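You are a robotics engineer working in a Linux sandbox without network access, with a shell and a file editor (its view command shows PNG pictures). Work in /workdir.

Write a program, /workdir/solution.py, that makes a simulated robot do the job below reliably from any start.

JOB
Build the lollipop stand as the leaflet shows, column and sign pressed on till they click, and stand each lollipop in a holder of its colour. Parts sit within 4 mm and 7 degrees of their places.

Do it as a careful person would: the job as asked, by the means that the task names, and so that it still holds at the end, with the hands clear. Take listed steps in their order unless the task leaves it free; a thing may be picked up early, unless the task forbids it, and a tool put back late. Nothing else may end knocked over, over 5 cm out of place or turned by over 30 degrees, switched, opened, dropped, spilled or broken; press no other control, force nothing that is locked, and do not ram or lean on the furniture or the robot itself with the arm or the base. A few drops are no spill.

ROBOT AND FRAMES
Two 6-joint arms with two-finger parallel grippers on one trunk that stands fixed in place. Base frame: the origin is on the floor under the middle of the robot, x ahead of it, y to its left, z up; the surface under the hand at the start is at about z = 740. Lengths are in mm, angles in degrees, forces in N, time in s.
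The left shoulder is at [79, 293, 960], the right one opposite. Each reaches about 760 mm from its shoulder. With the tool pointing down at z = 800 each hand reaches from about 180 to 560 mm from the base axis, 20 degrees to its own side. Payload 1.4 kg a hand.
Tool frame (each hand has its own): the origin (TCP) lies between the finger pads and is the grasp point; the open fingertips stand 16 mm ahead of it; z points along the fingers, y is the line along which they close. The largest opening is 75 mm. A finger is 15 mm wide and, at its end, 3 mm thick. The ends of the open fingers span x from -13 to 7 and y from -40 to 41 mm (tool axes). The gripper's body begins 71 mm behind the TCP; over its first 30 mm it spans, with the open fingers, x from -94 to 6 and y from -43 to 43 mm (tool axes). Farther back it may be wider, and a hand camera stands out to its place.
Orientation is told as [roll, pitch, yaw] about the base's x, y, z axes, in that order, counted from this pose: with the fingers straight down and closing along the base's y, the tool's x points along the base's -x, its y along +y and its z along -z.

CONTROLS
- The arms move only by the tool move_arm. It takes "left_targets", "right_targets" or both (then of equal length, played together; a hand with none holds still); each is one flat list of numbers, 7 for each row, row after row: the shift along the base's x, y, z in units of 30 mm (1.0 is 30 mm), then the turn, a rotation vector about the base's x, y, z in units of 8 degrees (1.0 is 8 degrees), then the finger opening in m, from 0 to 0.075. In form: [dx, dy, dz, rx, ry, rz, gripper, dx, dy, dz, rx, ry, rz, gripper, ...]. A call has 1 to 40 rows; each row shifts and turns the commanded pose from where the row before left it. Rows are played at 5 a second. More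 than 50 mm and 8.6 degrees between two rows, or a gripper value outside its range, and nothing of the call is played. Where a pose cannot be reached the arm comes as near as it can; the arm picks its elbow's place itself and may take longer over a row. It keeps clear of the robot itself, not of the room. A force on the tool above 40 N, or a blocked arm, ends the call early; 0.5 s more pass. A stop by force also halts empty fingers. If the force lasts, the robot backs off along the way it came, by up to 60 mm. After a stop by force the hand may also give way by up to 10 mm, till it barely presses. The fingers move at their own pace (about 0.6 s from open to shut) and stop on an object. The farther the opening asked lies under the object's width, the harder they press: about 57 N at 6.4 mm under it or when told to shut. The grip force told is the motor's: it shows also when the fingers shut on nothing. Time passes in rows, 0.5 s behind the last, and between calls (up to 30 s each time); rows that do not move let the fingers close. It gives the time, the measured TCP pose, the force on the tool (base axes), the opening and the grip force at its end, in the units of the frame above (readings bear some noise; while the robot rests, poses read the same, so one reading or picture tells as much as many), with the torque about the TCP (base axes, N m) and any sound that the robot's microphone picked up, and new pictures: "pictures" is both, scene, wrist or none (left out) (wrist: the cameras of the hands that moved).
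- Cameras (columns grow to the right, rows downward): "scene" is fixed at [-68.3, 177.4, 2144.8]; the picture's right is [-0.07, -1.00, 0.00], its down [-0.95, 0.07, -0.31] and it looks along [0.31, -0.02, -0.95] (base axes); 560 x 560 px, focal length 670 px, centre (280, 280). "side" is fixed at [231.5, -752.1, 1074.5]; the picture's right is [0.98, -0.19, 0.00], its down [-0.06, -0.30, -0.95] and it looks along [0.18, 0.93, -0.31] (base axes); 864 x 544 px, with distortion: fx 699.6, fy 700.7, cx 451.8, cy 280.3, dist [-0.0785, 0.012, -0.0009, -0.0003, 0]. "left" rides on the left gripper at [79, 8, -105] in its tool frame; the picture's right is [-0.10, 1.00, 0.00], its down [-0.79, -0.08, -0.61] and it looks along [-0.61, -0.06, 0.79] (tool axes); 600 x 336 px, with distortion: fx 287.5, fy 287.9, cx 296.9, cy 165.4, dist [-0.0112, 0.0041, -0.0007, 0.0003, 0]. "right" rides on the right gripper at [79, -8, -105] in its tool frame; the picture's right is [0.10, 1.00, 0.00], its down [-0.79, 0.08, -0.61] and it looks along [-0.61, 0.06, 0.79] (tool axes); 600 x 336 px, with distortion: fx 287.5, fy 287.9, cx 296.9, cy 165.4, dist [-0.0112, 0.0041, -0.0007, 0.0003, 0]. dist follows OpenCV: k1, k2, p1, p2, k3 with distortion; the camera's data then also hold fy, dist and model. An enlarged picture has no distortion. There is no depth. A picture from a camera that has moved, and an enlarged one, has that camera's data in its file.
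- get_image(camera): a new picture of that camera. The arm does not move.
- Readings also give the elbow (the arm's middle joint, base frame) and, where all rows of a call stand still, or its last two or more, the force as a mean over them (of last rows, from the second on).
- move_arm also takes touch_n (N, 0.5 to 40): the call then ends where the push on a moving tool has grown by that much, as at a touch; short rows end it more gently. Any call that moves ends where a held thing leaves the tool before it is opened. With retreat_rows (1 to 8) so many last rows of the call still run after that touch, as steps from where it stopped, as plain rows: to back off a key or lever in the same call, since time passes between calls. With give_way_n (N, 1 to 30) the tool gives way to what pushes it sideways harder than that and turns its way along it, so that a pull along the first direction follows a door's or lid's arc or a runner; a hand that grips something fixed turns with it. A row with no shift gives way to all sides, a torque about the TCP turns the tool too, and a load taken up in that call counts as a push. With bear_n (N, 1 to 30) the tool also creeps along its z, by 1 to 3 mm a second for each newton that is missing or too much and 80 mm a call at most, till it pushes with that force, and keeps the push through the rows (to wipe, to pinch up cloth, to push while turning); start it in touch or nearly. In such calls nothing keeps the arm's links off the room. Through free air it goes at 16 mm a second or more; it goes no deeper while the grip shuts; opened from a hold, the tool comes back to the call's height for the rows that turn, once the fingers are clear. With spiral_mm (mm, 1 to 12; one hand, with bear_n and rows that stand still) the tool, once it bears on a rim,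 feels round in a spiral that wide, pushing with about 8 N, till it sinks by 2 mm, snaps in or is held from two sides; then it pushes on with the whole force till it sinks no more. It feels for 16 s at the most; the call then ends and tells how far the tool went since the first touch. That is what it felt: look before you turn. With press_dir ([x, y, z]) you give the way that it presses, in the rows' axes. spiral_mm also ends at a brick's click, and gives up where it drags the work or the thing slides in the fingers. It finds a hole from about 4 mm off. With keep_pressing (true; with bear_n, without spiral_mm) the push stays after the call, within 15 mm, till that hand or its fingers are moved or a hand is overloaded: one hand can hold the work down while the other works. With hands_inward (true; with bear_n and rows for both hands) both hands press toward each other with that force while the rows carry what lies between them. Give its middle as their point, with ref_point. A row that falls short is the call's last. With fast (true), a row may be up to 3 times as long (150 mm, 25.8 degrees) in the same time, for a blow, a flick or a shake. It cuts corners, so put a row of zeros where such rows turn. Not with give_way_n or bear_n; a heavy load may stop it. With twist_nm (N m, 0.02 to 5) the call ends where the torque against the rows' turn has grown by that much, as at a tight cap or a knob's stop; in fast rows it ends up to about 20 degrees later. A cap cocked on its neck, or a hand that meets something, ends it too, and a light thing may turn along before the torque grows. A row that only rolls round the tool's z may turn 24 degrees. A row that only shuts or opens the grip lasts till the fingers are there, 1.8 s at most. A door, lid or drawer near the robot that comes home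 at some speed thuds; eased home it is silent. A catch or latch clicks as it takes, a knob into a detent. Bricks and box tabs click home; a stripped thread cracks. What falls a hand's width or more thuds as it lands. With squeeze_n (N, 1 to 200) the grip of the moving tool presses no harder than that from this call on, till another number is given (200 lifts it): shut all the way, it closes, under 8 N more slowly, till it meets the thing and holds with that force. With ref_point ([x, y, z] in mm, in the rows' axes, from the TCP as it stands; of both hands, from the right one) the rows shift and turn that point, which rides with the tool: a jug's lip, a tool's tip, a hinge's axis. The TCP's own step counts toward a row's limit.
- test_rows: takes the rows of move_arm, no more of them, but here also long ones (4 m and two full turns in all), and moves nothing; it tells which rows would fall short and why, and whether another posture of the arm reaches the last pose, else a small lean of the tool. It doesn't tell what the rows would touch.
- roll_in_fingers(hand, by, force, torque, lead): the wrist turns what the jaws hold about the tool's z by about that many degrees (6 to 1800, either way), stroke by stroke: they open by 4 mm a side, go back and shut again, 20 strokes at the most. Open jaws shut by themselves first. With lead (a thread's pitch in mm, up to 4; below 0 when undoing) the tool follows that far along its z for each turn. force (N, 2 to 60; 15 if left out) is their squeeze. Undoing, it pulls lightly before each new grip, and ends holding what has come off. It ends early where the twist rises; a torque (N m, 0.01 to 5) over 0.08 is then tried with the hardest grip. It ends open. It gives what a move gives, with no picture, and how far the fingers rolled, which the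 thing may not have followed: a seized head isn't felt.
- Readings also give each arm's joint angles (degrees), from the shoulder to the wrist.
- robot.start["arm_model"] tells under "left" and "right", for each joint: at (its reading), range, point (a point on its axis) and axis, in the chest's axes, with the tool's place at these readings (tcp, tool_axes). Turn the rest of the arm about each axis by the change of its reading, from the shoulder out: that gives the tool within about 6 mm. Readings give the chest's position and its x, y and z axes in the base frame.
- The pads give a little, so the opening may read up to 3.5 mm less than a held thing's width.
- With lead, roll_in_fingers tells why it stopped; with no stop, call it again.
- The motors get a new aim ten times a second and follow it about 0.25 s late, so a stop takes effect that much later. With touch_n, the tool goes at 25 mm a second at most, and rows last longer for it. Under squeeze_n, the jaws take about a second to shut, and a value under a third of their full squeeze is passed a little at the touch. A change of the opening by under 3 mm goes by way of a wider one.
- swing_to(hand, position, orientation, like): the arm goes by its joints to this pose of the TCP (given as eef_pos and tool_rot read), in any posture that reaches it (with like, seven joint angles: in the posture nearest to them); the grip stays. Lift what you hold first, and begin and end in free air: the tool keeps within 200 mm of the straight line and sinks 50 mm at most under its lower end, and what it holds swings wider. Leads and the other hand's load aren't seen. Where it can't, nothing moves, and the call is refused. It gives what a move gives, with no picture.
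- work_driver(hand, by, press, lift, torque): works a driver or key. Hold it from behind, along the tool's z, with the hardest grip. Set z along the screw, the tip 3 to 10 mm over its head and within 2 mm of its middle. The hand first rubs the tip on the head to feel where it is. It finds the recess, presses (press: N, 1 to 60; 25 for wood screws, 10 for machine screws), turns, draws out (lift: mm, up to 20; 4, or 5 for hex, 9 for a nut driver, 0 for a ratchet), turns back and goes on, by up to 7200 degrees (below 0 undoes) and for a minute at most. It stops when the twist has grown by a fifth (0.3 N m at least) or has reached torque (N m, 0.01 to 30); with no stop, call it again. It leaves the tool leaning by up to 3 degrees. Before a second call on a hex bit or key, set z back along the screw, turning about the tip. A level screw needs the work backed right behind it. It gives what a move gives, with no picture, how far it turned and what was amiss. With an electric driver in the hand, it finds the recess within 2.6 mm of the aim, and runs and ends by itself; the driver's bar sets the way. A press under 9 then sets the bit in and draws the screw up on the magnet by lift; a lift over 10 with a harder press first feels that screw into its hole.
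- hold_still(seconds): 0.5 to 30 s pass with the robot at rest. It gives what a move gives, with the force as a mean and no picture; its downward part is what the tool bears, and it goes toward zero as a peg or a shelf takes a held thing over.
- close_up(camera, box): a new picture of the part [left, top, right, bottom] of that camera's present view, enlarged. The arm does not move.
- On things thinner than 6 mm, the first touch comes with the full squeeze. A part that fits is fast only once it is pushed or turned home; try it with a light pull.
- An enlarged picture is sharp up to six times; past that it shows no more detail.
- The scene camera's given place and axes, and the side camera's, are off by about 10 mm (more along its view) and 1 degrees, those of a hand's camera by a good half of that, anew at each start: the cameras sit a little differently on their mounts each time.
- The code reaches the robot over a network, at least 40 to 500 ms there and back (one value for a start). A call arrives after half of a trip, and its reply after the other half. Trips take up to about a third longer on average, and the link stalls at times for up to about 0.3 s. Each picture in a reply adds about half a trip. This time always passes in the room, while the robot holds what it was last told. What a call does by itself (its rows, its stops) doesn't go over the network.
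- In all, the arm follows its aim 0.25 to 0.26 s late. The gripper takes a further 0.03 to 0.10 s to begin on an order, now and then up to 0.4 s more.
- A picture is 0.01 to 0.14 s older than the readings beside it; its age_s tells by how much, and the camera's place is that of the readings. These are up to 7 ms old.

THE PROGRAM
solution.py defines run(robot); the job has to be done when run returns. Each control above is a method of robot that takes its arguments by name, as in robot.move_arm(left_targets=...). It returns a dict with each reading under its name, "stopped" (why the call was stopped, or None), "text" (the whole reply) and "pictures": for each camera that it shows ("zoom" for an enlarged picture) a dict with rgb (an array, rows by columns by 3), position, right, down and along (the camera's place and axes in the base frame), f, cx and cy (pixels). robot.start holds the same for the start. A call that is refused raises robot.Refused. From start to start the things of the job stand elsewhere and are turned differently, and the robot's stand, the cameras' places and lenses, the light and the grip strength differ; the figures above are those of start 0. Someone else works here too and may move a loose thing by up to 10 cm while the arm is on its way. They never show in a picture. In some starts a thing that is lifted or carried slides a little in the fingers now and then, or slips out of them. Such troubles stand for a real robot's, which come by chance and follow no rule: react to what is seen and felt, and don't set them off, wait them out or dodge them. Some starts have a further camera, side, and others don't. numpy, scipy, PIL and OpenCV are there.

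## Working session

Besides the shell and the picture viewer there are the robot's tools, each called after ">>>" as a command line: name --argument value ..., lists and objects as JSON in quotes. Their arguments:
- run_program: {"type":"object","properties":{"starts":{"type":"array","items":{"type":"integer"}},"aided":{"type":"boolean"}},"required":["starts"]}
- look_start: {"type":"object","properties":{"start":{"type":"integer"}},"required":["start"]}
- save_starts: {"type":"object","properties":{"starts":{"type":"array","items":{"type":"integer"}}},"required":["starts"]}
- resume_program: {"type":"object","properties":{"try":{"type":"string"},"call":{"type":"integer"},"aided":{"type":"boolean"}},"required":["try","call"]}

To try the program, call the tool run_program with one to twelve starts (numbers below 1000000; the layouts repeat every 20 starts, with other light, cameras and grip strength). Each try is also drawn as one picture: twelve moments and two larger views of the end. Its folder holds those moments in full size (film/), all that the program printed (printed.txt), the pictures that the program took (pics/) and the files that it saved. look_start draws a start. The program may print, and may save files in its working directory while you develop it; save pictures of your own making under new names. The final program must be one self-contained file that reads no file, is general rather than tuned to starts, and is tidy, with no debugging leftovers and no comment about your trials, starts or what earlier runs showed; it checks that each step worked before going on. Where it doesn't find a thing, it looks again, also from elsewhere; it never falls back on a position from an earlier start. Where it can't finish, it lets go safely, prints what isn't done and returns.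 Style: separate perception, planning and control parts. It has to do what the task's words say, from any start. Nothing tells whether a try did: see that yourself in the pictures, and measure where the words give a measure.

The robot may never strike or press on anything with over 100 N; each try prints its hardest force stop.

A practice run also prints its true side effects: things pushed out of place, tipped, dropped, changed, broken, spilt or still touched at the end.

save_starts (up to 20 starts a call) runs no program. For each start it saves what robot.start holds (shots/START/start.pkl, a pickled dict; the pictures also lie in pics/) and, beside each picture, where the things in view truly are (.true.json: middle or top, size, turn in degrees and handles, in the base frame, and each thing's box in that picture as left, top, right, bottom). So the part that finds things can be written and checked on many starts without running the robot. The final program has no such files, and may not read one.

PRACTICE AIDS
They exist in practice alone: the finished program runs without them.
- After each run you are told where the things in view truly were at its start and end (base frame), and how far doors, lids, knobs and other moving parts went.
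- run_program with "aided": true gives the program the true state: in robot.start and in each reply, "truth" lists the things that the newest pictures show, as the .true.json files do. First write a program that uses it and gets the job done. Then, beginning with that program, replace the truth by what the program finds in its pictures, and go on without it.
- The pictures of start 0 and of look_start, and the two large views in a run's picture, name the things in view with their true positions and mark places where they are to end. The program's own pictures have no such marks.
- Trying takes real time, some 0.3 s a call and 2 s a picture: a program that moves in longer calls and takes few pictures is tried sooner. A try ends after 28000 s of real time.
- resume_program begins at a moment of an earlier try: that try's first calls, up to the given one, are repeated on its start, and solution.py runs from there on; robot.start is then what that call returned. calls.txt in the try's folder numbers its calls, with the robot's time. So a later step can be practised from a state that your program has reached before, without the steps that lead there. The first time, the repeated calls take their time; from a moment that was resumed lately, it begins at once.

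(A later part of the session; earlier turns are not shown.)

```bash
cd /workdir; cat dev/parts/50_job.py
```

```text
# ======================================================================================
# The job
# ======================================================================================

class Job:
    """Builds the stand step by step; after a setback it frees its hands, looks again and goes on."""

    PATIENCE = 10
    LANDMARKS = {"large tier": ["base"], "column": ["large tier"],
                 "small tier": ["large tier", "column"], "sign": ["small tier", "column"]}

    def __init__(self, robot):
        self.robot, start = robot, robot.start
        self.calibration = Calibration({side: inverse(told_pose(start, side)) @ camera_pose(start["pictures"][side])
                                        for side in SIDES})
        self.world = World(self.calibration)
        self.eyes = Eyes(robot, self.world)
        self.planner = Planner(self.world)
        self.arms = {side: Arm(robot, side, self.calibration) for side in SIDES}
        for side, arm in self.arms.items():
            arm.partner = self.arms[other_side(side)]
        self.studied = set()
        self.overshoot = dict.fromkeys(SIDES, 1.0)
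        self.last_setback = None

    # ---- Getting about

    def travel(self, arm, tool):
        space = Space(arm.body, self.world.obstacles(), (arm.partner.body, arm.partner.joints))
        arm.follow(route(space, arm.joints, arm.kinematics.solve(tool)[0]))

    def park(self, *arms):
        for arm in arms or self.arms.values():
            posture = parking_posture(arm.side)
            if np.abs(arm.joints - posture).max() > 8:
                self.travel(arm, arm.kinematics.forward(posture))

    def use(self, side):
        """The arm of that side, with the other one out of its way."""
        self.park(self.arms[side].partner)
        return self.arms[side]

    def withdraw(self, arm, length=40):
        arm.slide(self.planner.way_in(arm.side, arm.pose, arm.gap, arm.load, length))

    def look_at(self, arm, thing, distance=220, **wishes):
        """Bring a hand's camera before a thing; False if it can't be seen by this arm."""
        marks = apply(thing.pose, [solid.centre for solid in thing.solids if solid.centre[2] > -30])
        but = thing if thing.kind != "base" else None
        view = self.planner.viewpoint(arm.side, thing.middle, arm.gap, distance, but=but,
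                                      marks=marks if but else None, **wishes)
        if view.side:
            self.travel(arm, view.tool)
        return bool(view.side)

    # ---- Finding things

    def survey(self):
        """Look at the whole table from above, then with the hands for whatever is needed next and not found."""
        self.park()
        self.eyes.survey()
        for x, y in itertools.product((300, 520), (-420, -140, 180, 500)):
            if self.world.built and not {*self.world.remaining()[:1]} & {*self.world.missing()}:
                return
            self.scan(x, y)
        self.eyes.refuted.clear()
        if not self.world.built:
            raise Setback("the base was not found")

    def scan(self, x, y):
        arm = self.use(SIDES[y < 0])
        view = self.planner.viewpoint(arm.side, np.array([x, y, self.world.table]), arm.gap, 330)
        if view.side:
            self.travel(arm, view.tool)
            self.eyes.scan(arm, ((x - 170, x + 200), (y - 220, y + 260)))

    def calibrate(self, side):
        """Look at the nearest tier and at the base from several postures."""
        arm = self.use(side)
        tiers = sorted((thing for thing in self.world.loose if thing.kind in HOLDERS),
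                       key=lambda thing: np.linalg.norm(thing.position - arm.kinematics.root))
        postures, seen = [], 0
        for thing, wanted in [*((tier, 4) for tier in tiers[:1]), (self.eyes.base, 2 if tiers else 4)]:
            agreeing = 0
            for _ in range(wanted + 3):
                if agreeing < wanted and self.look_at(arm, thing, 230 if seen else 260, unlike=postures):
                    postures.append(arm.joints)
                    if self.eyes.measure(arm, thing, (120, 100, 60)[min(seen, 2)]):
                        seen, agreeing = seen + 1, min(agreeing + 1, thing.sightings)
            if agreeing < 2:
                raise Setback(f"the {side} camera did not find the {thing.kind}")
        self.studied.add(side)

    # ---- Taking things and setting them down

    def take(self, thing, onward):
        """Pick a thing up; returns the arm, and whether its grasp serves to put the thing in its place."""
        grip = HANDLING[thing.kind]
        choice = self.planner.fetching(thing, onward)
        side = choice.side or SIDES[int(thing.position[1] < 0)]
        for _ in range(2):
            arm = self.use(side)
            arm.set_fingers((choice.width or 40) + FINGER_PLAY)
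            near = arm.kinematics.solve(choice.tool)[0] if choice.side else None
            if not (self.look_at(arm, thing, 200 if thing.kind in LOLLIPOPS else 250, near=near)
                    and self.eyes.measure(arm, thing)):
                self.eyes.refuted.append(thing)
                raise Setback(f"the {thing.kind} is not where it was")
            choice = self.planner.fetching(thing, onward)
            if choice.side is None:
                raise Setback(f"the {thing.kind} can't be grasped")
            if choice.side == side:
                break
            side = choice.side
        arm = self.use(choice.side)
        arm.width = choice.width
        arm.set_fingers(choice.width + FINGER_PLAY)
        relative = inverse(thing.pose) @ choice.tool
        self.travel(arm, lifted(choice.tool, grip.lift))
        before = thing.pose
        if not self.eyes.measure(arm, thing, 15) or np.linalg.norm(thing.position - before[:3, 3]) > 9 \
                or abs(wrapped(bearing(thing.pose[:, 1]) - bearing(before[:, 1]), 90)) > 10:
            raise Setback(f"the {thing.kind} is not where it was")
        tool = (nearest_turn(thing.pose, before) if thing.kind in PARTS else thing.pose) @ relative
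        arm.slide(lifted(tool, grip.lift - 8))
        arm.slide(lifted(tool, 1), 6)
        arm.settle(tool, 1.4)
        arm.set_fingers(0, grip.squeeze)
        trace_log("!closed", arm.gap, inverse(arm.pose) @ np.r_[thing.position, 1])
        if not arm.holds():
            raise Setback(f"the fingers missed the {thing.kind}")
        held = inverse(arm.pose) @ thing.pose
        held[1, 3] -= (held @ relative)[1, 3]
        self.world.loose.remove(thing)
        arm.load = Thing(thing.kind, held)
        arm.slide(lifted(tool, grip.lift + 8), 8)
        self.check_grip(arm)
        return arm, choice.direct

    def check_grip(self, arm):
        if not arm.holds():
            raise Setback(f"the {arm.load.kind} slipped out of the fingers")

    def let_go(self, arm):
        arm.load = None
        arm.set_fingers(arm.width + 13)

    def set_down(self, arm, onward):
        """Put the load on a free spot of the table from which it can be taken on."""
        kind = arm.load.kind
        if kind in LOLLIPOPS:
            rest, angle = resting_pose(kind, (0, 0), 0, 0), stick_angle(arm.load.pose)
            reverse = angle < 0
            tilts = {int(np.clip((82 - abs(angle)) * (-1 if reverse else 1) + more, -25, 25)) for more in (0, 15)}
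            heading = bearing(-arm.load.pose[:2, 2])
            grasps = [(rest, inverse(rest) @ grasp(rest[:3, 3], arm.load.position, heading, tilt, 2.0))
                      for tilt in tilts]
        else:
            self.eyes.check_load(arm)
            now = Thing(kind, arm.pose @ arm.load.pose)
            rests = [np.eye(4)]
            if is_lying(now):
                lying = resting_pose(kind, (0, 0), 0, 0, True)
                rests.append(nearest_turn(lying, turn("z", -heading_of(now)) @ now.pose))
            grasps = [(rest, inverse(arm.load.pose)) for rest in rests]
        tool, rest = self.planner.resting_place(arm.side, kind, arm.width, grasps, onward)
        path = [lifted(tool, height) for height in (18, 12, 8, 5, 2.5, 0.5, *[-1.5] * (kind in PARTS))]
        if kind in LOLLIPOPS:
            steep = np.degrees(np.arccos((tool @ arm.load.pose)[2, 2]))
            tip, away = apply(rest, (0, 0, -STICK_REACH)), unit(rest[:3, 2] * (1, 1, 0))
            arc = [tip + STICK_REACH * (np.sin(a) * away + np.cos(a) * UP) - rest[:3, 3]
                   for a in np.radians(np.arange(steep, 80, 5))]
            path = [shift(*offset) @ tool for offset in [*(o + 18 * UP for o in arc[:1]), *arc]] + path[2 * bool(arc):]
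        self.travel(arm, lifted(path[0], 15))
        self.check_grip(arm)
        arm.sweep(path)
        self.let_go(arm)
        self.world.loose.append(Thing(kind, rest, doubt=2.0))
        self.withdraw(arm)

    # ---- The parts

    def over_seat(self, arm, height):
        """The tool pose that holds the load at that height over its seat."""
        seat = nearest_turn(self.world.seat(arm.load.kind), arm.pose @ arm.load.pose)
        return lifted(seat, height) @ inverse(arm.load.pose)

    def bring_to_post(self, arm):
        """Carry a held part to just over its post, taking a good look at the stand on the way."""
        kind = arm.load.kind

        def hovering():
            tool = self.planner.seating(arm.side, kind, arm.load.pose, arm.width).tool
            if tool is None:
                raise Setback(f"the {kind} can't be put in its place as it is held")
            return self.planner.way_in(arm.side, lifted(tool, HANDLING[kind].overlap + HOVER), arm.gap, arm.load, 20)

        self.eyes.check_load(arm)
        self.travel(arm, self.planner.spotting(arm.side, hovering(), arm.gap, arm.load, self.LANDMARKS[kind]))
        self.check_grip(arm)
        self.eyes.check_load(arm)
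        if not self.eyes.check_stand(arm, self.LANDMARKS[kind]):
            raise Setback("the stand is not seen")
        self.travel(arm, hovering())
        self.check_grip(arm)
        if not self.eyes.check_load(arm):
            raise Setback(f"the {kind} is not seen in the fingers")
        arm.settle(hovering(), 2.5, arm.load.position)

    def engage(self, arm):
        """Lower a part till the top of the post is inside it."""
        kind = arm.load.kind
        overlap = HANDLING[kind].overlap
        for offset in ((0, 0), (0, 0), (1.5, 0), (-1.5, 0), (0, 1.5), (0, -1.5)):
            arm.slide(self.over_seat(arm, overlap + HOVER), 8)
            self.check_grip(arm)
            if not self.eyes.check_load(arm, self.LANDMARKS[kind]):
                raise Setback(f"the {kind} is not seen in the fingers")
            foot, dipped = arm.load.position, shift(*offset, 0) @ self.over_seat(arm, overlap - 9)
            arm.settle(lifted(dipped, 13), 0.9, foot)
            arm.slide(dipped, 2.5)
            trace_log("!engage", arm.miss(dipped, foot))
            if arm.miss(dipped, foot)[2] < 4.5:
                return
        raise Setback(f"the {kind} does not go onto its post")

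    def push_home(self, arm):
        """Lower a part to its seat, and press the column and the sign till they click."""
        kind, foot, home = arm.load.kind, arm.load.position, self.over_seat(arm, 0)

        def is_home(play):
            return arm.miss(home, foot)[2] < play if kind in HOLDERS else arm.clicked()

        arm.sounds.clear()
        with suppress(Setback):
            arm.slide(lifted(home, -1), 3)
        trace_log("!lowered", arm.miss(home, foot), arm.sounds)
        for force in (5, 9, 14) if kind in HOLDERS else (5, 9, 14, 20, 26):
            if not is_home(1.2):
                arm.press(force, foot)
                trace_log("!pressed", force, arm.miss(home, foot), arm.sounds, arm.reading[arm.side + "_wrist_force"], arm.reading["stopped"])
        arm.press(0, foot)
        if not is_home(6):
            raise Setback(f"the {kind} does not go home")

    def seat_part(self, arm):
        kind = arm.load.kind
        self.bring_to_post(arm)
        self.engage(arm)
        self.push_home(arm)
        self.world.add_part(kind)
        self.let_go(arm)
        self.withdraw(arm)
        postures = []
        for _ in range(3):
            if self.look_at(arm, self.world.part(kind), 220, near=arm.joints, unlike=postures) \
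                    and kind in self.eyes.check_stand(arm, [*self.LANDMARKS[kind], kind]):
                trace_log("!seated", difference(self.world.seat(kind), self.world.part(kind).pose))
                return
            postures.append(arm.joints)
        self.world.built.remove(kind)
        raise Setback(f"the {kind} is not seen in its place")

    # ---- The lollipops

    def push_stick(self, arm, start, end):
        """Sweep the other hand's shut fingers round the held ball, from one angle till they stand at the other."""
        helper, holding, ball = arm.partner, arm.pose, arm.load.position

        def pushers(angles, backs):
            return [pusher_poses(arm.side, holding, ball, angle, back) for angle in angles for back in backs]

        if np.linalg.norm(helper.miss(pushers([start], [55])[0])) > 25:
            self.travel(helper, pushers([start], [55])[0])
        aim, left, path = start, start - end + 4, pushers([start], [55, 40, 25, 10, 0, 0])
        for _ in range(6):
            helper.sweep(path + pushers(np.linspace(aim, aim - left, int(left / 6) + 2)[1:], [0]))
            touch = apply(inverse(arm.pose) @ helper.pose, PUSH_POINT) - ball
            aim, left, path = aim - left, np.degrees(np.arctan2(touch[0], touch[2])) - end, []
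            trace_log("!push", aim, left)
            if left < 2 or aim - left < end - 35:
                break
        arm.load.pose = held_lollipop(ball, end + left)
        clear = end + left + 14
        helper.sweep(pushers(np.linspace(aim, clear, 6)[1:], [0]) + pushers([clear], [15, 35, 55]))

    def swing_stick(self, arm, angle):
        """Turn the stick about the ball in the fingers to that angle, by pushing it with the other hand."""
        start = stick_angle(arm.load.pose) + 18
        station = self.planner.pivot_station(arm.side, arm.load, start, angle).tool
        if station is None:
            raise Setback("there is no room to turn the lollipop")
        self.travel(arm, station)
        arm.partner.set_fingers(0)
        for _ in range(3):
            self.check_grip(arm)
            self.push_stick(arm, start, angle - self.overshoot[arm.side])
            seen = self.eyes.check_load(arm, spread=14)
            excess = stick_angle(arm.load.pose) - angle if seen else 6
            self.overshoot[arm.side] = np.clip(self.overshoot[arm.side] + 0.7 * excess, -5, 20)
            trace_log("!swung", angle, excess)
            if excess < 4:
                break
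            start = angle + excess + 16
        self.park(arm.partner)

    def stand_lollipop(self, arm, holder):
        """Bring a held lollipop's stick over its holder, lower it in, and let go."""
        kind, world, tier = arm.load.kind, self.world, holder[0]

        def insertion(*held):
            choice = self.planner.insertion(arm.side, holder, *held)
            if choice.side is None:
                raise Setback(f"the {kind} lollipop can't be brought to its holder as it is held")
            return choice

        def raised(tool, height):
            return shift(*height * (tool @ arm.load.pose)[:3, 2]) @ tool

        self.swing_stick(arm, insertion().angle)
        self.travel(arm, lifted(raised(insertion(arm.load.pose).tool, HOLDER_DEPTH + 7), 2))
        for _ in range(10):
            self.check_grip(arm)
            seen = self.eyes.check_load(arm, [tier], 10)
            down, tip = insertion(arm.load.pose, arm.pose).tool, apply(arm.load.pose, (0, 0, -STICK_REACH))
            over, dipped = raised(down, HOLDER_DEPTH + 4), raised(down, HOLDER_DEPTH - 8)
            if seen and np.linalg.norm(arm.miss(over, tip)) < 5:
                arm.settle(over, 1.1, tip)
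                arm.slide(dipped, 2.5)
                trace_log("!dip", arm.miss(dipped, tip))
                if arm.miss(dipped, tip)[2] < 3.5 and np.linalg.norm(arm.miss(dipped, tip)) < 6:
                    arm.slide(lifted(down, 1), 3.5)
                    trace_log("!down", arm.miss(down, tip))
                    if arm.miss(down, tip)[2] < 6 and self.eyes.in_holder(arm, holder):
                        break
            arm.slide(raised(down, HOLDER_DEPTH + 5), 5)
        else:
            raise Setback(f"the {kind} lollipop does not go into its holder")
        self.let_go(arm)
        world.filled.append(holder)
        self.calibration.loosen(tier, (0.3, 0.3, 0.05, 0.05, 0.05, 0.6))
        self.withdraw(arm)
        if not self.eyes.stands(arm, holder):
            world.doubted.append(world.filled.pop())
            raise Setback(f"the {kind} lollipop does not stand in its holder")

    # ---- The whole

    def advance(self):
        """Put the next thing in its place, or at least bring it nearer."""
        kind = self.world.remaining()[0]
        if not any(thing.kind == kind for thing in self.world.loose):
            raise Setback(f"the {kind} was not found")
        if kind in LOLLIPOPS:
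            thing, holder, onward = self.planner.next_lollipop(kind)
        else:
            thing = next(thing for thing in self.world.loose if thing.kind == kind)
            holder, onward = None, dict.fromkeys(SIDES, 0.0)
        trace_log("!==== next", kind, thing.position, holder, onward)
        arm, direct = self.take(thing, onward)
        if not direct:
            self.set_down(arm, onward)
        elif holder:
            self.stand_lollipop(arm, holder)
        else:
            self.seat_part(arm)

    def lift_off(self, arm):
        """If the load is on a post or in a holder, raise it straight up till it is off."""
        kind, world = arm.load.kind, self.world
        foot = apply(arm.pose @ arm.load.pose, (0, 0, -STICK_REACH * (kind in LOLLIPOPS)))
        tops = [world.mouth(holder) for holder in world.free_holders(kind)] if kind in LOLLIPOPS else \
            [apply(world.seat(kind), (0, 0, HANDLING[kind].overlap))]
        for top in tops:
            if np.linalg.norm((foot - top)[:2]) < 15 and -50 < foot[2] - top[2] < 6:
                arm.slide(lifted(arm.pose, top[2] + 8 - foot[2]), 4)

    def free_hands(self):
        for arm in self.arms.values():
            if arm.load and not arm.holds():
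                arm.load = None
            if arm.load:
                self.lift_off(arm)
            elif Space(arm.body, self.world.obstacles()).clearance(arm.joints)[0] < 12:
                arm.set_fingers(max(arm.opening, min(arm.gap + 10, 75)))
                self.withdraw(arm)
        for arm in self.arms.values():
            if arm.load:
                self.set_down(self.use(arm.side), dict.fromkeys(SIDES, 0.0))

    def build(self):
        """Go on till a last look finds the stand complete, or till one step has failed too often."""
        tries, unsure = Counter(), True
        while unsure or self.world.remaining():
            tries[len(self.world.remaining())] += 1
            if tries[len(self.world.remaining())] > self.PATIENCE:
                return
            try:
                if unsure:
                    self.free_hands()
                    self.survey()
                    unsure = False
                if self.world.remaining():
                    for side in sorted({*SIDES} - self.studied):
                        self.calibrate(side)
                    self.advance()
                    self.planner.attempt = 0
                    self.park()
                    unsure = not (self.world.remaining() and self.eyes.unchanged())
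            except (Setback, self.robot.Refused) as setback:
                trace_log("!SETBACK", setback)
                self.last_setback = setback
                self.planner.attempt += 1
                unsure = True

    def finish(self):
        """Leave the hands empty and clear of the work."""
        for _ in range(3):
            with suppress(Setback, self.robot.Refused):
                self.free_hands()
                self.park()
                return
            self.planner.attempt += 1
```

```bash
cd /workdir; cat dev/parts/30_planning.py
```

```text
# ======================================================================================
# Planning
# ======================================================================================

# ---- Keeping clear -------------------------------------------------------------------

def chain(start, end, radius):
    """Spheres (x, y, z, radius) in a row."""
    count = int(np.linalg.norm(np.subtract(end, start)) / max(radius, 5)) + 2
    return np.c_[np.linspace(start, end, count), np.full(count, radius)]


def finger_spheres():
    rows = []
    for z in (14.5, 10, 5, -1, -8, -16, -25, -35, -46):
        radius = finger_thickness(z) / 2
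        back = np.interp(z, [-46, -26, 16], [-92, -48, -5]) + 1.2 * radius
        rows.append(chain((back, radius, z), (6.5 - radius, radius, z), 1.5 * radius) * (1, 1, 1, 1 / 1.5))
    return np.vstack(rows)


def load_spheres(kind):
    if kind in LOLLIPOPS:
        return np.vstack([(0, 0, 0, WRAPPER_RADIUS), chain((0, 0, -15), (0, 0, 3 - STICK_REACH), 3)])
    if kind in HOLDERS:
        rim = rings([(SOLIDS[kind][0].points[:, 0].max() * share - 10, 12) for share in (1, 0.6)], 24)
        return np.c_[rim, np.full(len(rim), 12)]
    edges = [chain((x, y, 6), (x, y, 84 if kind == "column" else 19), 7) for x in (-11, 11) for y in (-11, 11)]
    top = [chain((0, 0, 100), (0, 0, 120), 15)] if kind == "column" else \
        [chain((0, 0, 30), (0, 0, 80), 9), [(0, 0, 104, 27)]]
    return np.vstack(edges + top)


FINGER_SPHERES = finger_spheres()
HAND_SPHERES = np.vstack([*(chain((-80, y, -73), (-7, y, -73), 19) for y in (-29, -10, 10, 29)),
                          chain((-44, 0, -100), (-44, 0, -190), 37),
                          chain((-10, 0, -122), (70, 0, -122), 11)])
LINK_SPHERES = {1: chain((0, 0, 110), (0, 0, 264), 55),
                2: chain((0, 0, 0), (245, 0, 60), 52),
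                3: np.vstack([chain((0, 0, 0), (74, 0, 0), 45), chain((74, 0, 30), (74, 0, 70), 42)])}


class Body:
    """Spheres that cover an arm, its hand at some opening, and its load (a Thing in the tool's axes)."""

    def __init__(self, side, opening, load=None):
        self.kinematics = ARMS[side]
        finger = FINGER_SPHERES + (0, opening / 2, 0, 0)
        hand = [HAND_SPHERES, finger, finger * (1, -1, 1, 1), [(88, 8 * self.kinematics.outward, -116, 23)]]
        if load:
            spheres = load_spheres(load.kind)
            hand.append(np.c_[apply(load.pose, spheres[:, :3]), spheres[:, 3]])
        self.spheres = {**LINK_SPHERES, 6: np.vstack(hand)}
        self.radii = np.concatenate([spheres[:, 3] for spheres in self.spheres.values()])

    def centres(self, postures):
        frames = self.kinematics.frames(postures)
        return np.concatenate([apply(frames[k], spheres[:, :3]) for k, spheres in self.spheres.items()], axis=-2)


class Space:
    """The room that a body has among obstacles and, if given as (body, posture), the other arm."""

    WIDE = 30.0

    def __init__(self, body, obstacles, other=None):
        self.body, self.obstacles = body, obstacles
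        self.other = other and (other[0].centres(other[1]), other[0].radii)

    def clearance(self, postures):
        centres = self.body.centres(np.atleast_2d(postures))
        points, radii = centres.reshape(-1, 3), np.tile(self.body.radii, len(centres))
        gaps = [thing.distance(points, radii, self.WIDE + thing.doubt) - thing.doubt for thing in self.obstacles]
        if self.other:
            gaps.append((cdist(points, self.other[0]) - self.other[1]).min(axis=1) - radii)
        return np.min(gaps, axis=0).reshape(len(centres), -1).min(axis=1)

    def clearance_at(self, tool, lifts=(0,)):
        """The least clearance at a tool pose lifted by each of some heights."""
        return self.clearance(self.body.kinematics.solve(np.array([shift(0, 0, h) @ tool for h in lifts]))[0]).min()


def detours(kinematics, start, goal, thorough):
    """Postures through which a way from start to goal may lead."""
    ends = kinematics.forward(np.array([start, goal]))
    moves = [UP * height for height in (35, 80, 150)]
    if thorough:
        moves += [*rings([(60, 5)], 8), (120, 0, 20), (120, 0, 100)]
    vias = [shift(*move) @ end for end in ends for move in moves] + [end @ shift(0, 0, -60) for end in ends]
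    for yaw in np.linspace(start[0], goal[0], 3):
        vias += [tool_pose(kinematics.root + apply(turn("z", yaw), (out, 0, up)), yaw, tilt)
                 for out, up, tilt in ((260, 30, 0), (200, 110, 20), (330, 190, 45))]
    postures, room = kinematics.solve(np.array(vias))
    scatter = np.random.default_rng(0).normal(size=(40 * thorough, 6)) * (25, 20, 20, 25, 25, 25)
    scattered = np.linspace(start, goal, len(scatter)) + scatter - (0, 15, 0, 0, 0, 0)
    return np.vstack([postures[room > 2], np.clip(scattered, kinematics.LOW + (0, 50, 20, 5, 5, 5), kinematics.HIGH - 5)])


def shortest_path(nodes, passable):
    """The nodes of the shortest path from the first to the second, or None; steps are tested only as needed."""
    lengths, checked = cdist(nodes, nodes) + 15, set()
    for _ in range(700):
        costs, before = dijkstra(lengths, indices=0, return_predecessors=True)
        if np.isinf(costs[1]):
            break
        path = [1]
        while path[0] != 0:
            path.insert(0, before[path[0]])
        for a, b in sorted(set(zip(path, path[1:])) - checked, key=min):
            if not passable(nodes[a], nodes[b]):
                lengths[a, b] = lengths[b, a] = 0
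                break
            checked.add((a, b))
        else:
            return list(nodes[path[1:]])
    return None


def route(space, start, goal):
    """Waypoints (joint angles) of a short way to the goal that keeps well clear of everything."""
    kinematics = space.body.kinematics
    ends = kinematics.forward(np.array([start, goal]))[:, :3, 3]
    end_gaps = space.clearance(np.array([start, goal]))
    for thorough, growth, margin in ((False, 0.2, 25), (True, 0.2, 25), (True, 0.06, 12)):

        def passable(a, b):
            postures = np.linspace(a, b, int(np.abs((b - a) * (1, 1, 1, 0.6, 0.5, 0.3)).max() / 1.2) + 3)
            away = np.linalg.norm(kinematics.forward(postures)[:, None, :3, 3] - ends, axis=2)
            needed = np.minimum((end_gaps - 2 + growth * np.maximum(away - 15, 0)).min(axis=1), margin)
            return all((space.clearance(postures[k::4]) >= needed[k::4]).all() for k in (2, 0, 1, 3)[:len(needed)])

        path = shortest_path(np.vstack([start, goal, detours(kinematics, start, goal, thorough)]), passable)
        if path:
            return path
    raise Setback("there is no clear way for the arm")


def strain(side, tools, lift=0.0):
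    """How awkward tool poses are, also when lifted that far: infinite if out of reach."""
    joints, room = ARMS[side].solve(tools)
    if lift:
        room = np.minimum(room, ARMS[side].solve(shift(0, 0, lift) @ tools)[1])
    return np.where(room > 2, 6 / np.maximum(room, 2) + (joints[..., 4] / 60) ** 2, np.inf)


def cheapest(costs, extra, tries=80):
    """(total, index) of the candidate whose cost plus extra(*index) is least; extra is dear to compute."""
    best = np.inf, None
    for flat in np.argsort(costs, axis=None)[:tries]:
        index = np.unravel_index(flat, costs.shape)
        if costs[index] >= best[0]:
            break
        best = min(best, (costs[index] + extra(*index), index), key=lambda option: option[0])
    return best


def crowding(clearance, wanted=2.5):
    """The cost of having less clearance than wanted."""
    return np.inf if clearance < wanted - 4 else max(wanted - clearance, 0) ** 2 / 2


# ---- Grasps --------------------------------------------------------------------------

BALL_SEAT = np.array([-5.5, 0.0, 6.5])
PUSH_POINT = np.array([6.5 + STICK_RADIUS, 0.0, 1.0])
FINGER_PLAY = 20.0
HOVER = 11.0
Handling = namedtuple("Handling", "mass squeeze lift overlap")
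HANDLING = {"large tier": Handling(0.18, 200, 30, POST_HEIGHT),
            "small tier": Handling(0.08, 200, 30, POST_HEIGHT),
            "column": Handling(0.05, 200, 35, POST_HEIGHT - TIER_HEIGHT),
            "sign": Handling(0.05, 200, 45, POST_HEIGHT - TIER_HEIGHT),
            **{colour: Handling(0.012, 20, 30, HOLDER_DEPTH) for colour in LOLLIPOPS}}
Grasps = namedtuple("Grasps", "tools widths costs serve")


def grasp(point, pad, azimuth, tilt, floor=-np.inf):
    """A tool pose with its pad point at that point, raised if the fingertips would be under floor."""
    tool = tool_pose(point, azimuth, tilt) @ shift(*np.negative(pad))
    lowest = apply(tool, [(6.5, 0, 16), (-5, 0, 16)])[:, 2].min()
    return shift(0, 0, max(floor - lowest, 0)) @ tool


def grasps_of(kind):
    """Tool poses in a thing's axes, its width there, their costs, and which serve to put it in its place."""
    if kind in LOLLIPOPS:
        lying = resting_pose(kind, (0, 0), 0, 0)
        options = [(inverse(lying) @ grasp(lying[:3, 3], BALL_SEAT, azimuth, tilt, 3.0), 2 * BALL_RADIUS,
                    ((tilt - 5) / 25) ** 2 + abs(wrapped(azimuth, 180)) / 30, azimuth == 0)
                   for azimuth in (0, 25, -25, 45, -45, 180, 155, -155, 135, -135) for tilt in range(-35, 46, 5)]
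    elif kind in HOLDERS:
        options = [(grasp((0, 0, 15), (0, 0, 9), azimuth, tilt, TIER_DISC + 3), 34, ((tilt - 15) / 18) ** 2, True)
                   for azimuth in range(0, 360, 90) for tilt in range(-20, 51, 5)]
        options += [(grasp((*centre, 15), (0, 0, 9), bearing(centre) + azimuth, tilt, TIER_DISC + 3), 15,
                     ((tilt - 15) / 25) ** 2 + np.hypot(*centre) / 8, False)
                    for _, centre in HOLDERS[kind] for azimuth in range(0, 360, 30) for tilt in range(-15, 46, 15)]
    else:
        height, pad, width, step = (76, (-2, 0, 7), 34, 90) if kind == "column" else (101, (-3, 0, 4), 46, 15)
        options = [(grasp((0, 0, height), pad, azimuth, tilt), width, ((tilt - 15) / 22) ** 2, tilt <= 50)
                   for azimuth in range(0, 360, step) for tilt in range(-20, 111, 5)]
    return Grasps(*(np.array(column) for column in zip(*options)))


GRASPS = {kind: grasps_of(kind) for kind in HANDLING}


def pusher_poses(side, tools, ball, angle, back=0.0):
    """Where the other hand's shut fingers lie against a stick at that angle in this side's hand."""
    way = ARMS[side].outward
    across = pose([[-1, 0, 0], [0, 0, way], [0, way, 0]], (0, -way * back, 0))
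    level = turn("y", min(95 - angle, 0))
    return tools @ shift(*ball) @ turn("y", angle) @ shift(0, 0, 62) @ level @ across @ shift(*-PUSH_POINT)


def other_side(side):
    return SIDES[side == "left"]


def parking_posture(side):
    kinematics = ARMS[side]
    place = kinematics.root + (-15, 185 * kinematics.outward, 55)
    return kinematics.solve(tool_pose(place, 95 * kinematics.outward))[0]


# ---- Choosing arms, grasps and places ------------------------------------------------

CAMERA_FIELD = np.array([0.95, 0.52])
Choice = namedtuple("Choice", "cost side tool angle width direct", defaults=(np.inf, None, None, None, None, True))


class Planner:
    """Chooses how to look at things, take them, and bring them to their places."""

    RELAY = 8.0
    STICK_ANGLES = np.array([15, 20, 25, 30, 33, 36, 39])

    def __init__(self, world):
        self.world = world
        self.attempt = 0

    def _varied(self, costs):
        """Costs with an arbitrary extra once a step has failed, so that it is not repeated in just the same way."""
        return costs + np.random.default_rng(self.attempt).random(costs.shape) * min(self.attempt, 3)

    def space(self, side, opening, load=None, but=None):
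        return Space(Body(side, opening, load), self.world.obstacles(but))

    def _hidden(self, side, tool, points, but=None):
        eye = (tool @ self.world.calibration.mount(side))[:3, 3]
        return np.any([thing.hides(np.atleast_2d(points), eye) for thing in self.world.things(but)], axis=0).mean()

    def viewpoint(self, side, point, opening, distance=220, near=None, unlike=(), but=None, marks=None):
        """A tool pose whose camera looks at a point: like the posture near, or unlike other postures.

        marks are points that should not be hidden.
        """
        kinematics, space = ARMS[side], self.space(side, opening)
        toward = bearing(point - kinematics.root)
        sight = apply(turn("y", -25), UP)
        eye = self.world.calibration.mount(side)[:3, 3]
        options = list(itertools.product(range(-75, 76, 15), range(-30, 61, 10), (1, 1.25, 1.6)))
        tools = np.array([tool_pose(point, toward + azimuth, tilt) @ shift(*-(eye + sight * distance * far))
                          for azimuth, tilt, far in options])
        postures = kinematics.solve(tools)[0]
        costs = strain(side, tools) + [3 * (far - 1) + (max(tilt, 0) / 22) ** 2 for _, tilt, far in options]
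        if near is not None:
            costs += np.linalg.norm(postures - near, axis=1) / 30
        if len(unlike):
            costs += np.maximum(70 - cdist(postures, unlike).min(axis=1), 0) / 10
        cost, index = cheapest(self._varied(costs), lambda k: crowding(space.clearance(postures[k])[0] / 4, 7) + (
            0 if marks is None else 8 * self._hidden(side, tools[k], marks, but)), 200)
        return Choice(cost, side, tools[index]) if index else Choice()

    def spotting(self, side, tool, opening, load, kinds):
        """A pose near a tool pose from which the camera sees those parts of the stand past the load."""
        marks = [apply(self.world.part(kind).pose, np.vstack([solid.top for solid in SOLIDS[kind]])) for kind in kinds]
        moves = np.vstack([rings([(radius, height) for radius in (40, 80, 120, 160)], 12) for height in (10, 40, 80)])
        tools = np.array([shift(*move) @ tool for move in moves])
        cameras = tools @ self.world.calibration.mount(side)
        space = self.space(side, opening, load)

        def extra(k):
            others = [Thing(load.kind, tools[k] @ load.pose), *hand_things(tools[k], opening), *self.world.stand()]
            unseen = 0.0
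            for kind, points in zip(kinds, marks):
                local = apply(inverse(cameras[k]), points)
                hidden = (np.abs(local[:, :2]) > local[:, 2:] * CAMERA_FIELD).any(axis=1)
                for other in (other for other in others if other.kind != kind):
                    hidden |= other.hides(points, cameras[k, :3, 3])
                unseen += hidden.mean() / len(kinds)
            return 8 * unseen + crowding(space.clearance_at(tools[k]) / 3, 5)

        _, index = cheapest(self._varied(strain(side, tools) + np.linalg.norm(moves, axis=1) / 80), extra, len(moves))
        return tools[index] if index else tool

    def _seating_costs(self, side, kind, grasps):
        """Tool poses and their costs, by grasp and quarter turn, that put a part on its seat."""
        tools = self.world.seat(kind) @ turn("z", np.arange(0, 360, 90)) @ grasps[:, None]
        return tools, strain(side, tools, HANDLING[kind].overlap + HOVER + (0 if kind == "sign" else 14))

    def seating(self, side, kind, held, width):
        """The tool pose that puts a held part on its seat."""
        tools, costs = self._seating_costs(side, kind, inverse(held)[None])
        space = self.space(side, width + FINGER_PLAY)
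        cost, index = cheapest(costs, lambda *k: crowding(space.clearance_at(tools[k], (0, HANDLING[kind].overlap))))
        return Choice(cost, side, tools[index]) if index else Choice()

    def way_in(self, side, tool, opening, load, length):
        """A pose from which a straight move of about that length leads to the tool pose, well clear."""
        space = self.space(side, opening, load)
        flats = (tool @ load.pose)[:3, :2].T if load else []
        ways = [UP * length, -tool[:3, 2] * length, UP * 85, *(k * 85 * flat for flat in flats for k in (1, -1))]
        lines = np.array([[shift(*way * share) @ tool for share in np.linspace(0, 1, 12)] for way in ways])
        costs = strain(side, lines).max(axis=1) / 4 + np.arange(len(ways)) / 10

        def extra(k):
            gaps = space.clearance(ARMS[side].solve(lines[k])[0])
            return max(min(gaps[0], 6) - gaps.min(), 0) + max(12 - gaps[-1], 0) / 2

        _, index = cheapest(costs, extra)
        return lines[index][-1] if index else tool

    def insertion(self, side, holder, held=None, near=None):
        """The tool pose, like near if given, that stands a lollipop in a holder.

        Unless held (its pose in the tool's axes) is given, the stick's angle is chosen too.
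        """
        helds = held_lollipop(BALL_SEAT, self.STICK_ANGLES) if held is None else held[None]
        angles, leans = np.array([stick_angle(each) for each in helds]), np.arange(-8, 9, 2)
        mouth = shift(*self.world.mouth(holder))
        places = mouth @ turn("z", np.arange(0, 360, 10))[:, None] @ turn("y", leans) \
            @ shift(0, 0, STICK_REACH - HOLDER_DEPTH)
        tools = places @ inverse(helds)[:, None, None]
        costs = strain(side, tools, HOLDER_DEPTH + (14 if held is None else 9)) + (leans / 2.5) ** 2
        costs += ((angles[:, None, None] - 20) / 16) ** 2
        if near is not None:
            costs += 4 * np.linalg.norm(tools[..., :3, :3] - near[:3, :3], axis=(-1, -2))
        space, rim = self.space(side, 38), apply(mouth, rings([(0, 0), (7, 0)], 4))

        def extra(*k):
            cost = crowding(space.clearance_at(tools[k], (0, 15, 30)) / 2, 5)
            if np.isfinite(cost):
                cost += 5 * self._hidden(side, lifted(tools[k], 24), rim) + 2 * self._hidden(side, tools[k], rim)
            return cost

        cost, index = cheapest(self._varied(costs) if near is None else costs, extra, 300)
        return Choice(cost, side, tools[index], angles[index[0]]) if index else Choice()

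    def _onward_costs(self, side, kind):
        """For each grasp, what it costs to put the thing in its place, as far as reach goes."""
        grasps = GRASPS[kind]
        costs = 0.0 if kind in LOLLIPOPS else self._seating_costs(side, kind, grasps.tools)[1].min(axis=1)
        return np.where(grasps.serve, costs, np.inf)

    def picking(self, side, thing, direct=True):
        """The best grasp of a thing; if direct, among those that serve to put it in its place."""
        grasps, lift = GRASPS[thing.kind], HANDLING[thing.kind].lift
        tools = thing.pose @ grasps.tools
        costs = grasps.costs + strain(side, tools, lift + 10)
        onward = self._onward_costs(side, thing.kind) if direct else 0 * costs.clip(0, 0)
        others = [Thing(t.kind, t.pose, t.solids, min(t.doubt, 2)) for t in self.world.obstacles(thing)]
        spaces = {width: Space(Body(side, width + FINGER_PLAY), others + [Thing(thing.kind, thing.pose)])
                  for width in set(grasps.widths)}

        def extra(k):
            cost = crowding(spaces[grasps.widths[k]].clearance_at(tools[k], (0, lift / 2, lift)))
            if direct and thing.kind in PARTS and np.isfinite(cost):
                cost += self.seating(side, thing.kind, inverse(grasps.tools[k]), grasps.widths[k]).cost - onward[k]
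            return cost

        cost, index = cheapest(self._varied(costs + onward), extra, 150)
        return Choice(cost, side, tools[index], width=grasps.widths[index], direct=direct) if index else Choice()

    def fetching(self, thing, onward):
        """The grasp with which to take a thing; onward is each side's cost for placing it from there.

        If no arm can both take and place it, it is taken to be set down elsewhere.
        """
        options = []
        for side in SIDES:
            direct, indirect = self.picking(side, thing), self.picking(side, thing, False)
            options += [direct._replace(cost=direct.cost + onward[side]),
                        indirect._replace(cost=indirect.cost + min(onward.values()) + self.RELAY)]
        return min(options, key=lambda choice: choice.cost)

    def next_lollipop(self, colour):
        """Pair the loose lollipops of a colour with its free holders, and choose the pair to do next."""
        things, holders = [t for t in self.world.loose if t.kind == colour], self.world.free_holders(colour)
        inserting = np.array([[self.insertion(side, holder).cost for side in SIDES] for holder in holders])
        direct, indirect = (np.array([[self.picking(side, thing, way).cost for side in SIDES] for thing in things])
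                            for way in (True, False))
        costs = np.minimum((direct[:, None] + inserting).min(axis=2),
                           indirect.min(axis=1)[:, None] + inserting.min(axis=1) + self.RELAY)
        pairs = zip(*linear_sum_assignment(np.minimum(costs, 1000)))
        i, k = max(pairs, key=lambda pair: (np.isfinite(costs[pair]), inserting[pair[1]].min()))
        return things[i], holders[k], dict(zip(SIDES, inserting[k]))

    def pivot_station(self, side, load, start, end):
        """A tool pose at which the other hand can push a held stick from one angle to the other."""
        helper, way, ball = other_side(side), ARMS[side].outward, load.position
        options = list(itertools.product(range(260, 420, 40), range(-240, 241, 40), range(880, 1130, 40),
                                         (20, 35, 50, 65), (0, 15), (15, 30)))
        x, y, z, azimuth, tilt, lean = np.array(options, float).T
        tools = turn("z", -way * azimuth) @ turn("y", -tilt) @ TOOL_DOWN @ turn("x", way * lean)
        tools[:, :3, 3] = np.c_[x, y, z]
        stages = [(start, 55), (start, 0), (end + 14, 55), (end - 18, 0), ((start + end) / 2, 0)]
        pushers = np.stack([pusher_poses(side, tools, ball, *stage) for stage in stages], axis=1)
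        costs = strain(side, tools) + strain(helper, pushers).max(axis=1) + (z - 880) / 100
        reachable = np.isfinite(costs)
        hands = np.concatenate([tools[reachable, None], pushers[reachable, 1::2]], axis=1)
        corners = apply(hands, [(0, 0, 0), (88, 0, -116), (-70, 0, -70), (-44, 0, -160)]).reshape(-1, 3)
        gaps = np.min([t.distance(corners, np.zeros(len(corners)), 70) for t in self.world.obstacles()], axis=0)
        costs[reachable] += (70 - gaps.reshape(len(hands), -1).min(axis=1)) / 8
        holding = self.space(side, 2 * BALL_RADIUS, Thing(load.kind, held_lollipop(ball, end)))
        pushing = self.space(helper, 0)

        def extra(k):
            gap = min(holding.clearance_at(tools[k]), pushing.clearance(ARMS[helper].solve(pushers[k])[0]).min())
            return crowding(gap / 3, 9)

        cost, index = cheapest(self._varied(costs), extra, 400)
        return Choice(cost, side, tools[index]) if index else Choice()

    def resting_place(self, side, kind, width, grasps, onward):
        """Where to set a held thing down so that it can be taken on: (tool pose, pose of the thing).

        grasps: pairs of a resting pose at the origin and the tool's pose in the thing's axes.
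        """
        base, lift = self.world.part("base").position, HANDLING[kind].lift
        spots = np.array(list(itertools.product(np.arange(max(base[0] - 190, 290), base[0] + 130, 30),
                                                np.arange(-480, 560, 30), [self.world.table])))
        lying = [t for t in self.world.things() if t.kind != "leaflet"]
        margin = {"large tier": 100, "small tier": 70}.get(kind, 45)
        spots = spots[np.min([t.distance(spots + (0, 0, 10), np.zeros(len(spots)), 200) for t in lying], 0) > margin]
        places = np.array([shift(*spot) for spot in spots])[:, None] @ turn("z", np.arange(0, 360, 30))
        rests = np.stack([places @ rest for rest, _ in grasps], axis=2)
        tools = rests @ np.array([tool for _, tool in grasps])
        costs = strain(side, tools, lift + 10)
        reachable, after = np.isfinite(costs), np.full(costs.shape, 40.0)
        for taker in SIDES:
            serving = GRASPS[kind].costs + self._onward_costs(taker, kind) + onward[taker]
            best = np.argsort(serving)[:40]
            best = best[np.isfinite(serving[best])]
            if len(best):
                taking = strain(taker, rests[reachable][:, None] @ GRASPS[kind].tools[best], lift + 10)
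                after[reachable] = np.minimum(after[reachable], (taking + serving[best]).min(axis=1))
        costs += after + np.linalg.norm(rests[..., :2, 3] - base[:2], axis=-1) / 300
        space = self.space(side, width + FINGER_PLAY)

        def extra(*k):
            thing, spheres = Thing(kind, rests[k]), load_spheres(kind)
            gap = min(other.distance(apply(thing.pose, spheres[:, :3]), spheres[:, 3], 30).min()
                      for other in self.world.things())
            cost = crowding(gap / 4, 7) + crowding(space.clearance_at(shift(0, 0, 8) @ tools[k], (0, 30)) / 2, 5)
            if np.isfinite(cost):
                cost += min(40, *(self.picking(taker, thing).cost + onward[taker] for taker in SIDES)) - after[k]
            return cost

        _, index = cheapest(self._varied(costs), extra, 120)
        if not index:
            raise Setback(f"there is no free place to set the {kind} down")
        return tools[index], rests[index]
```

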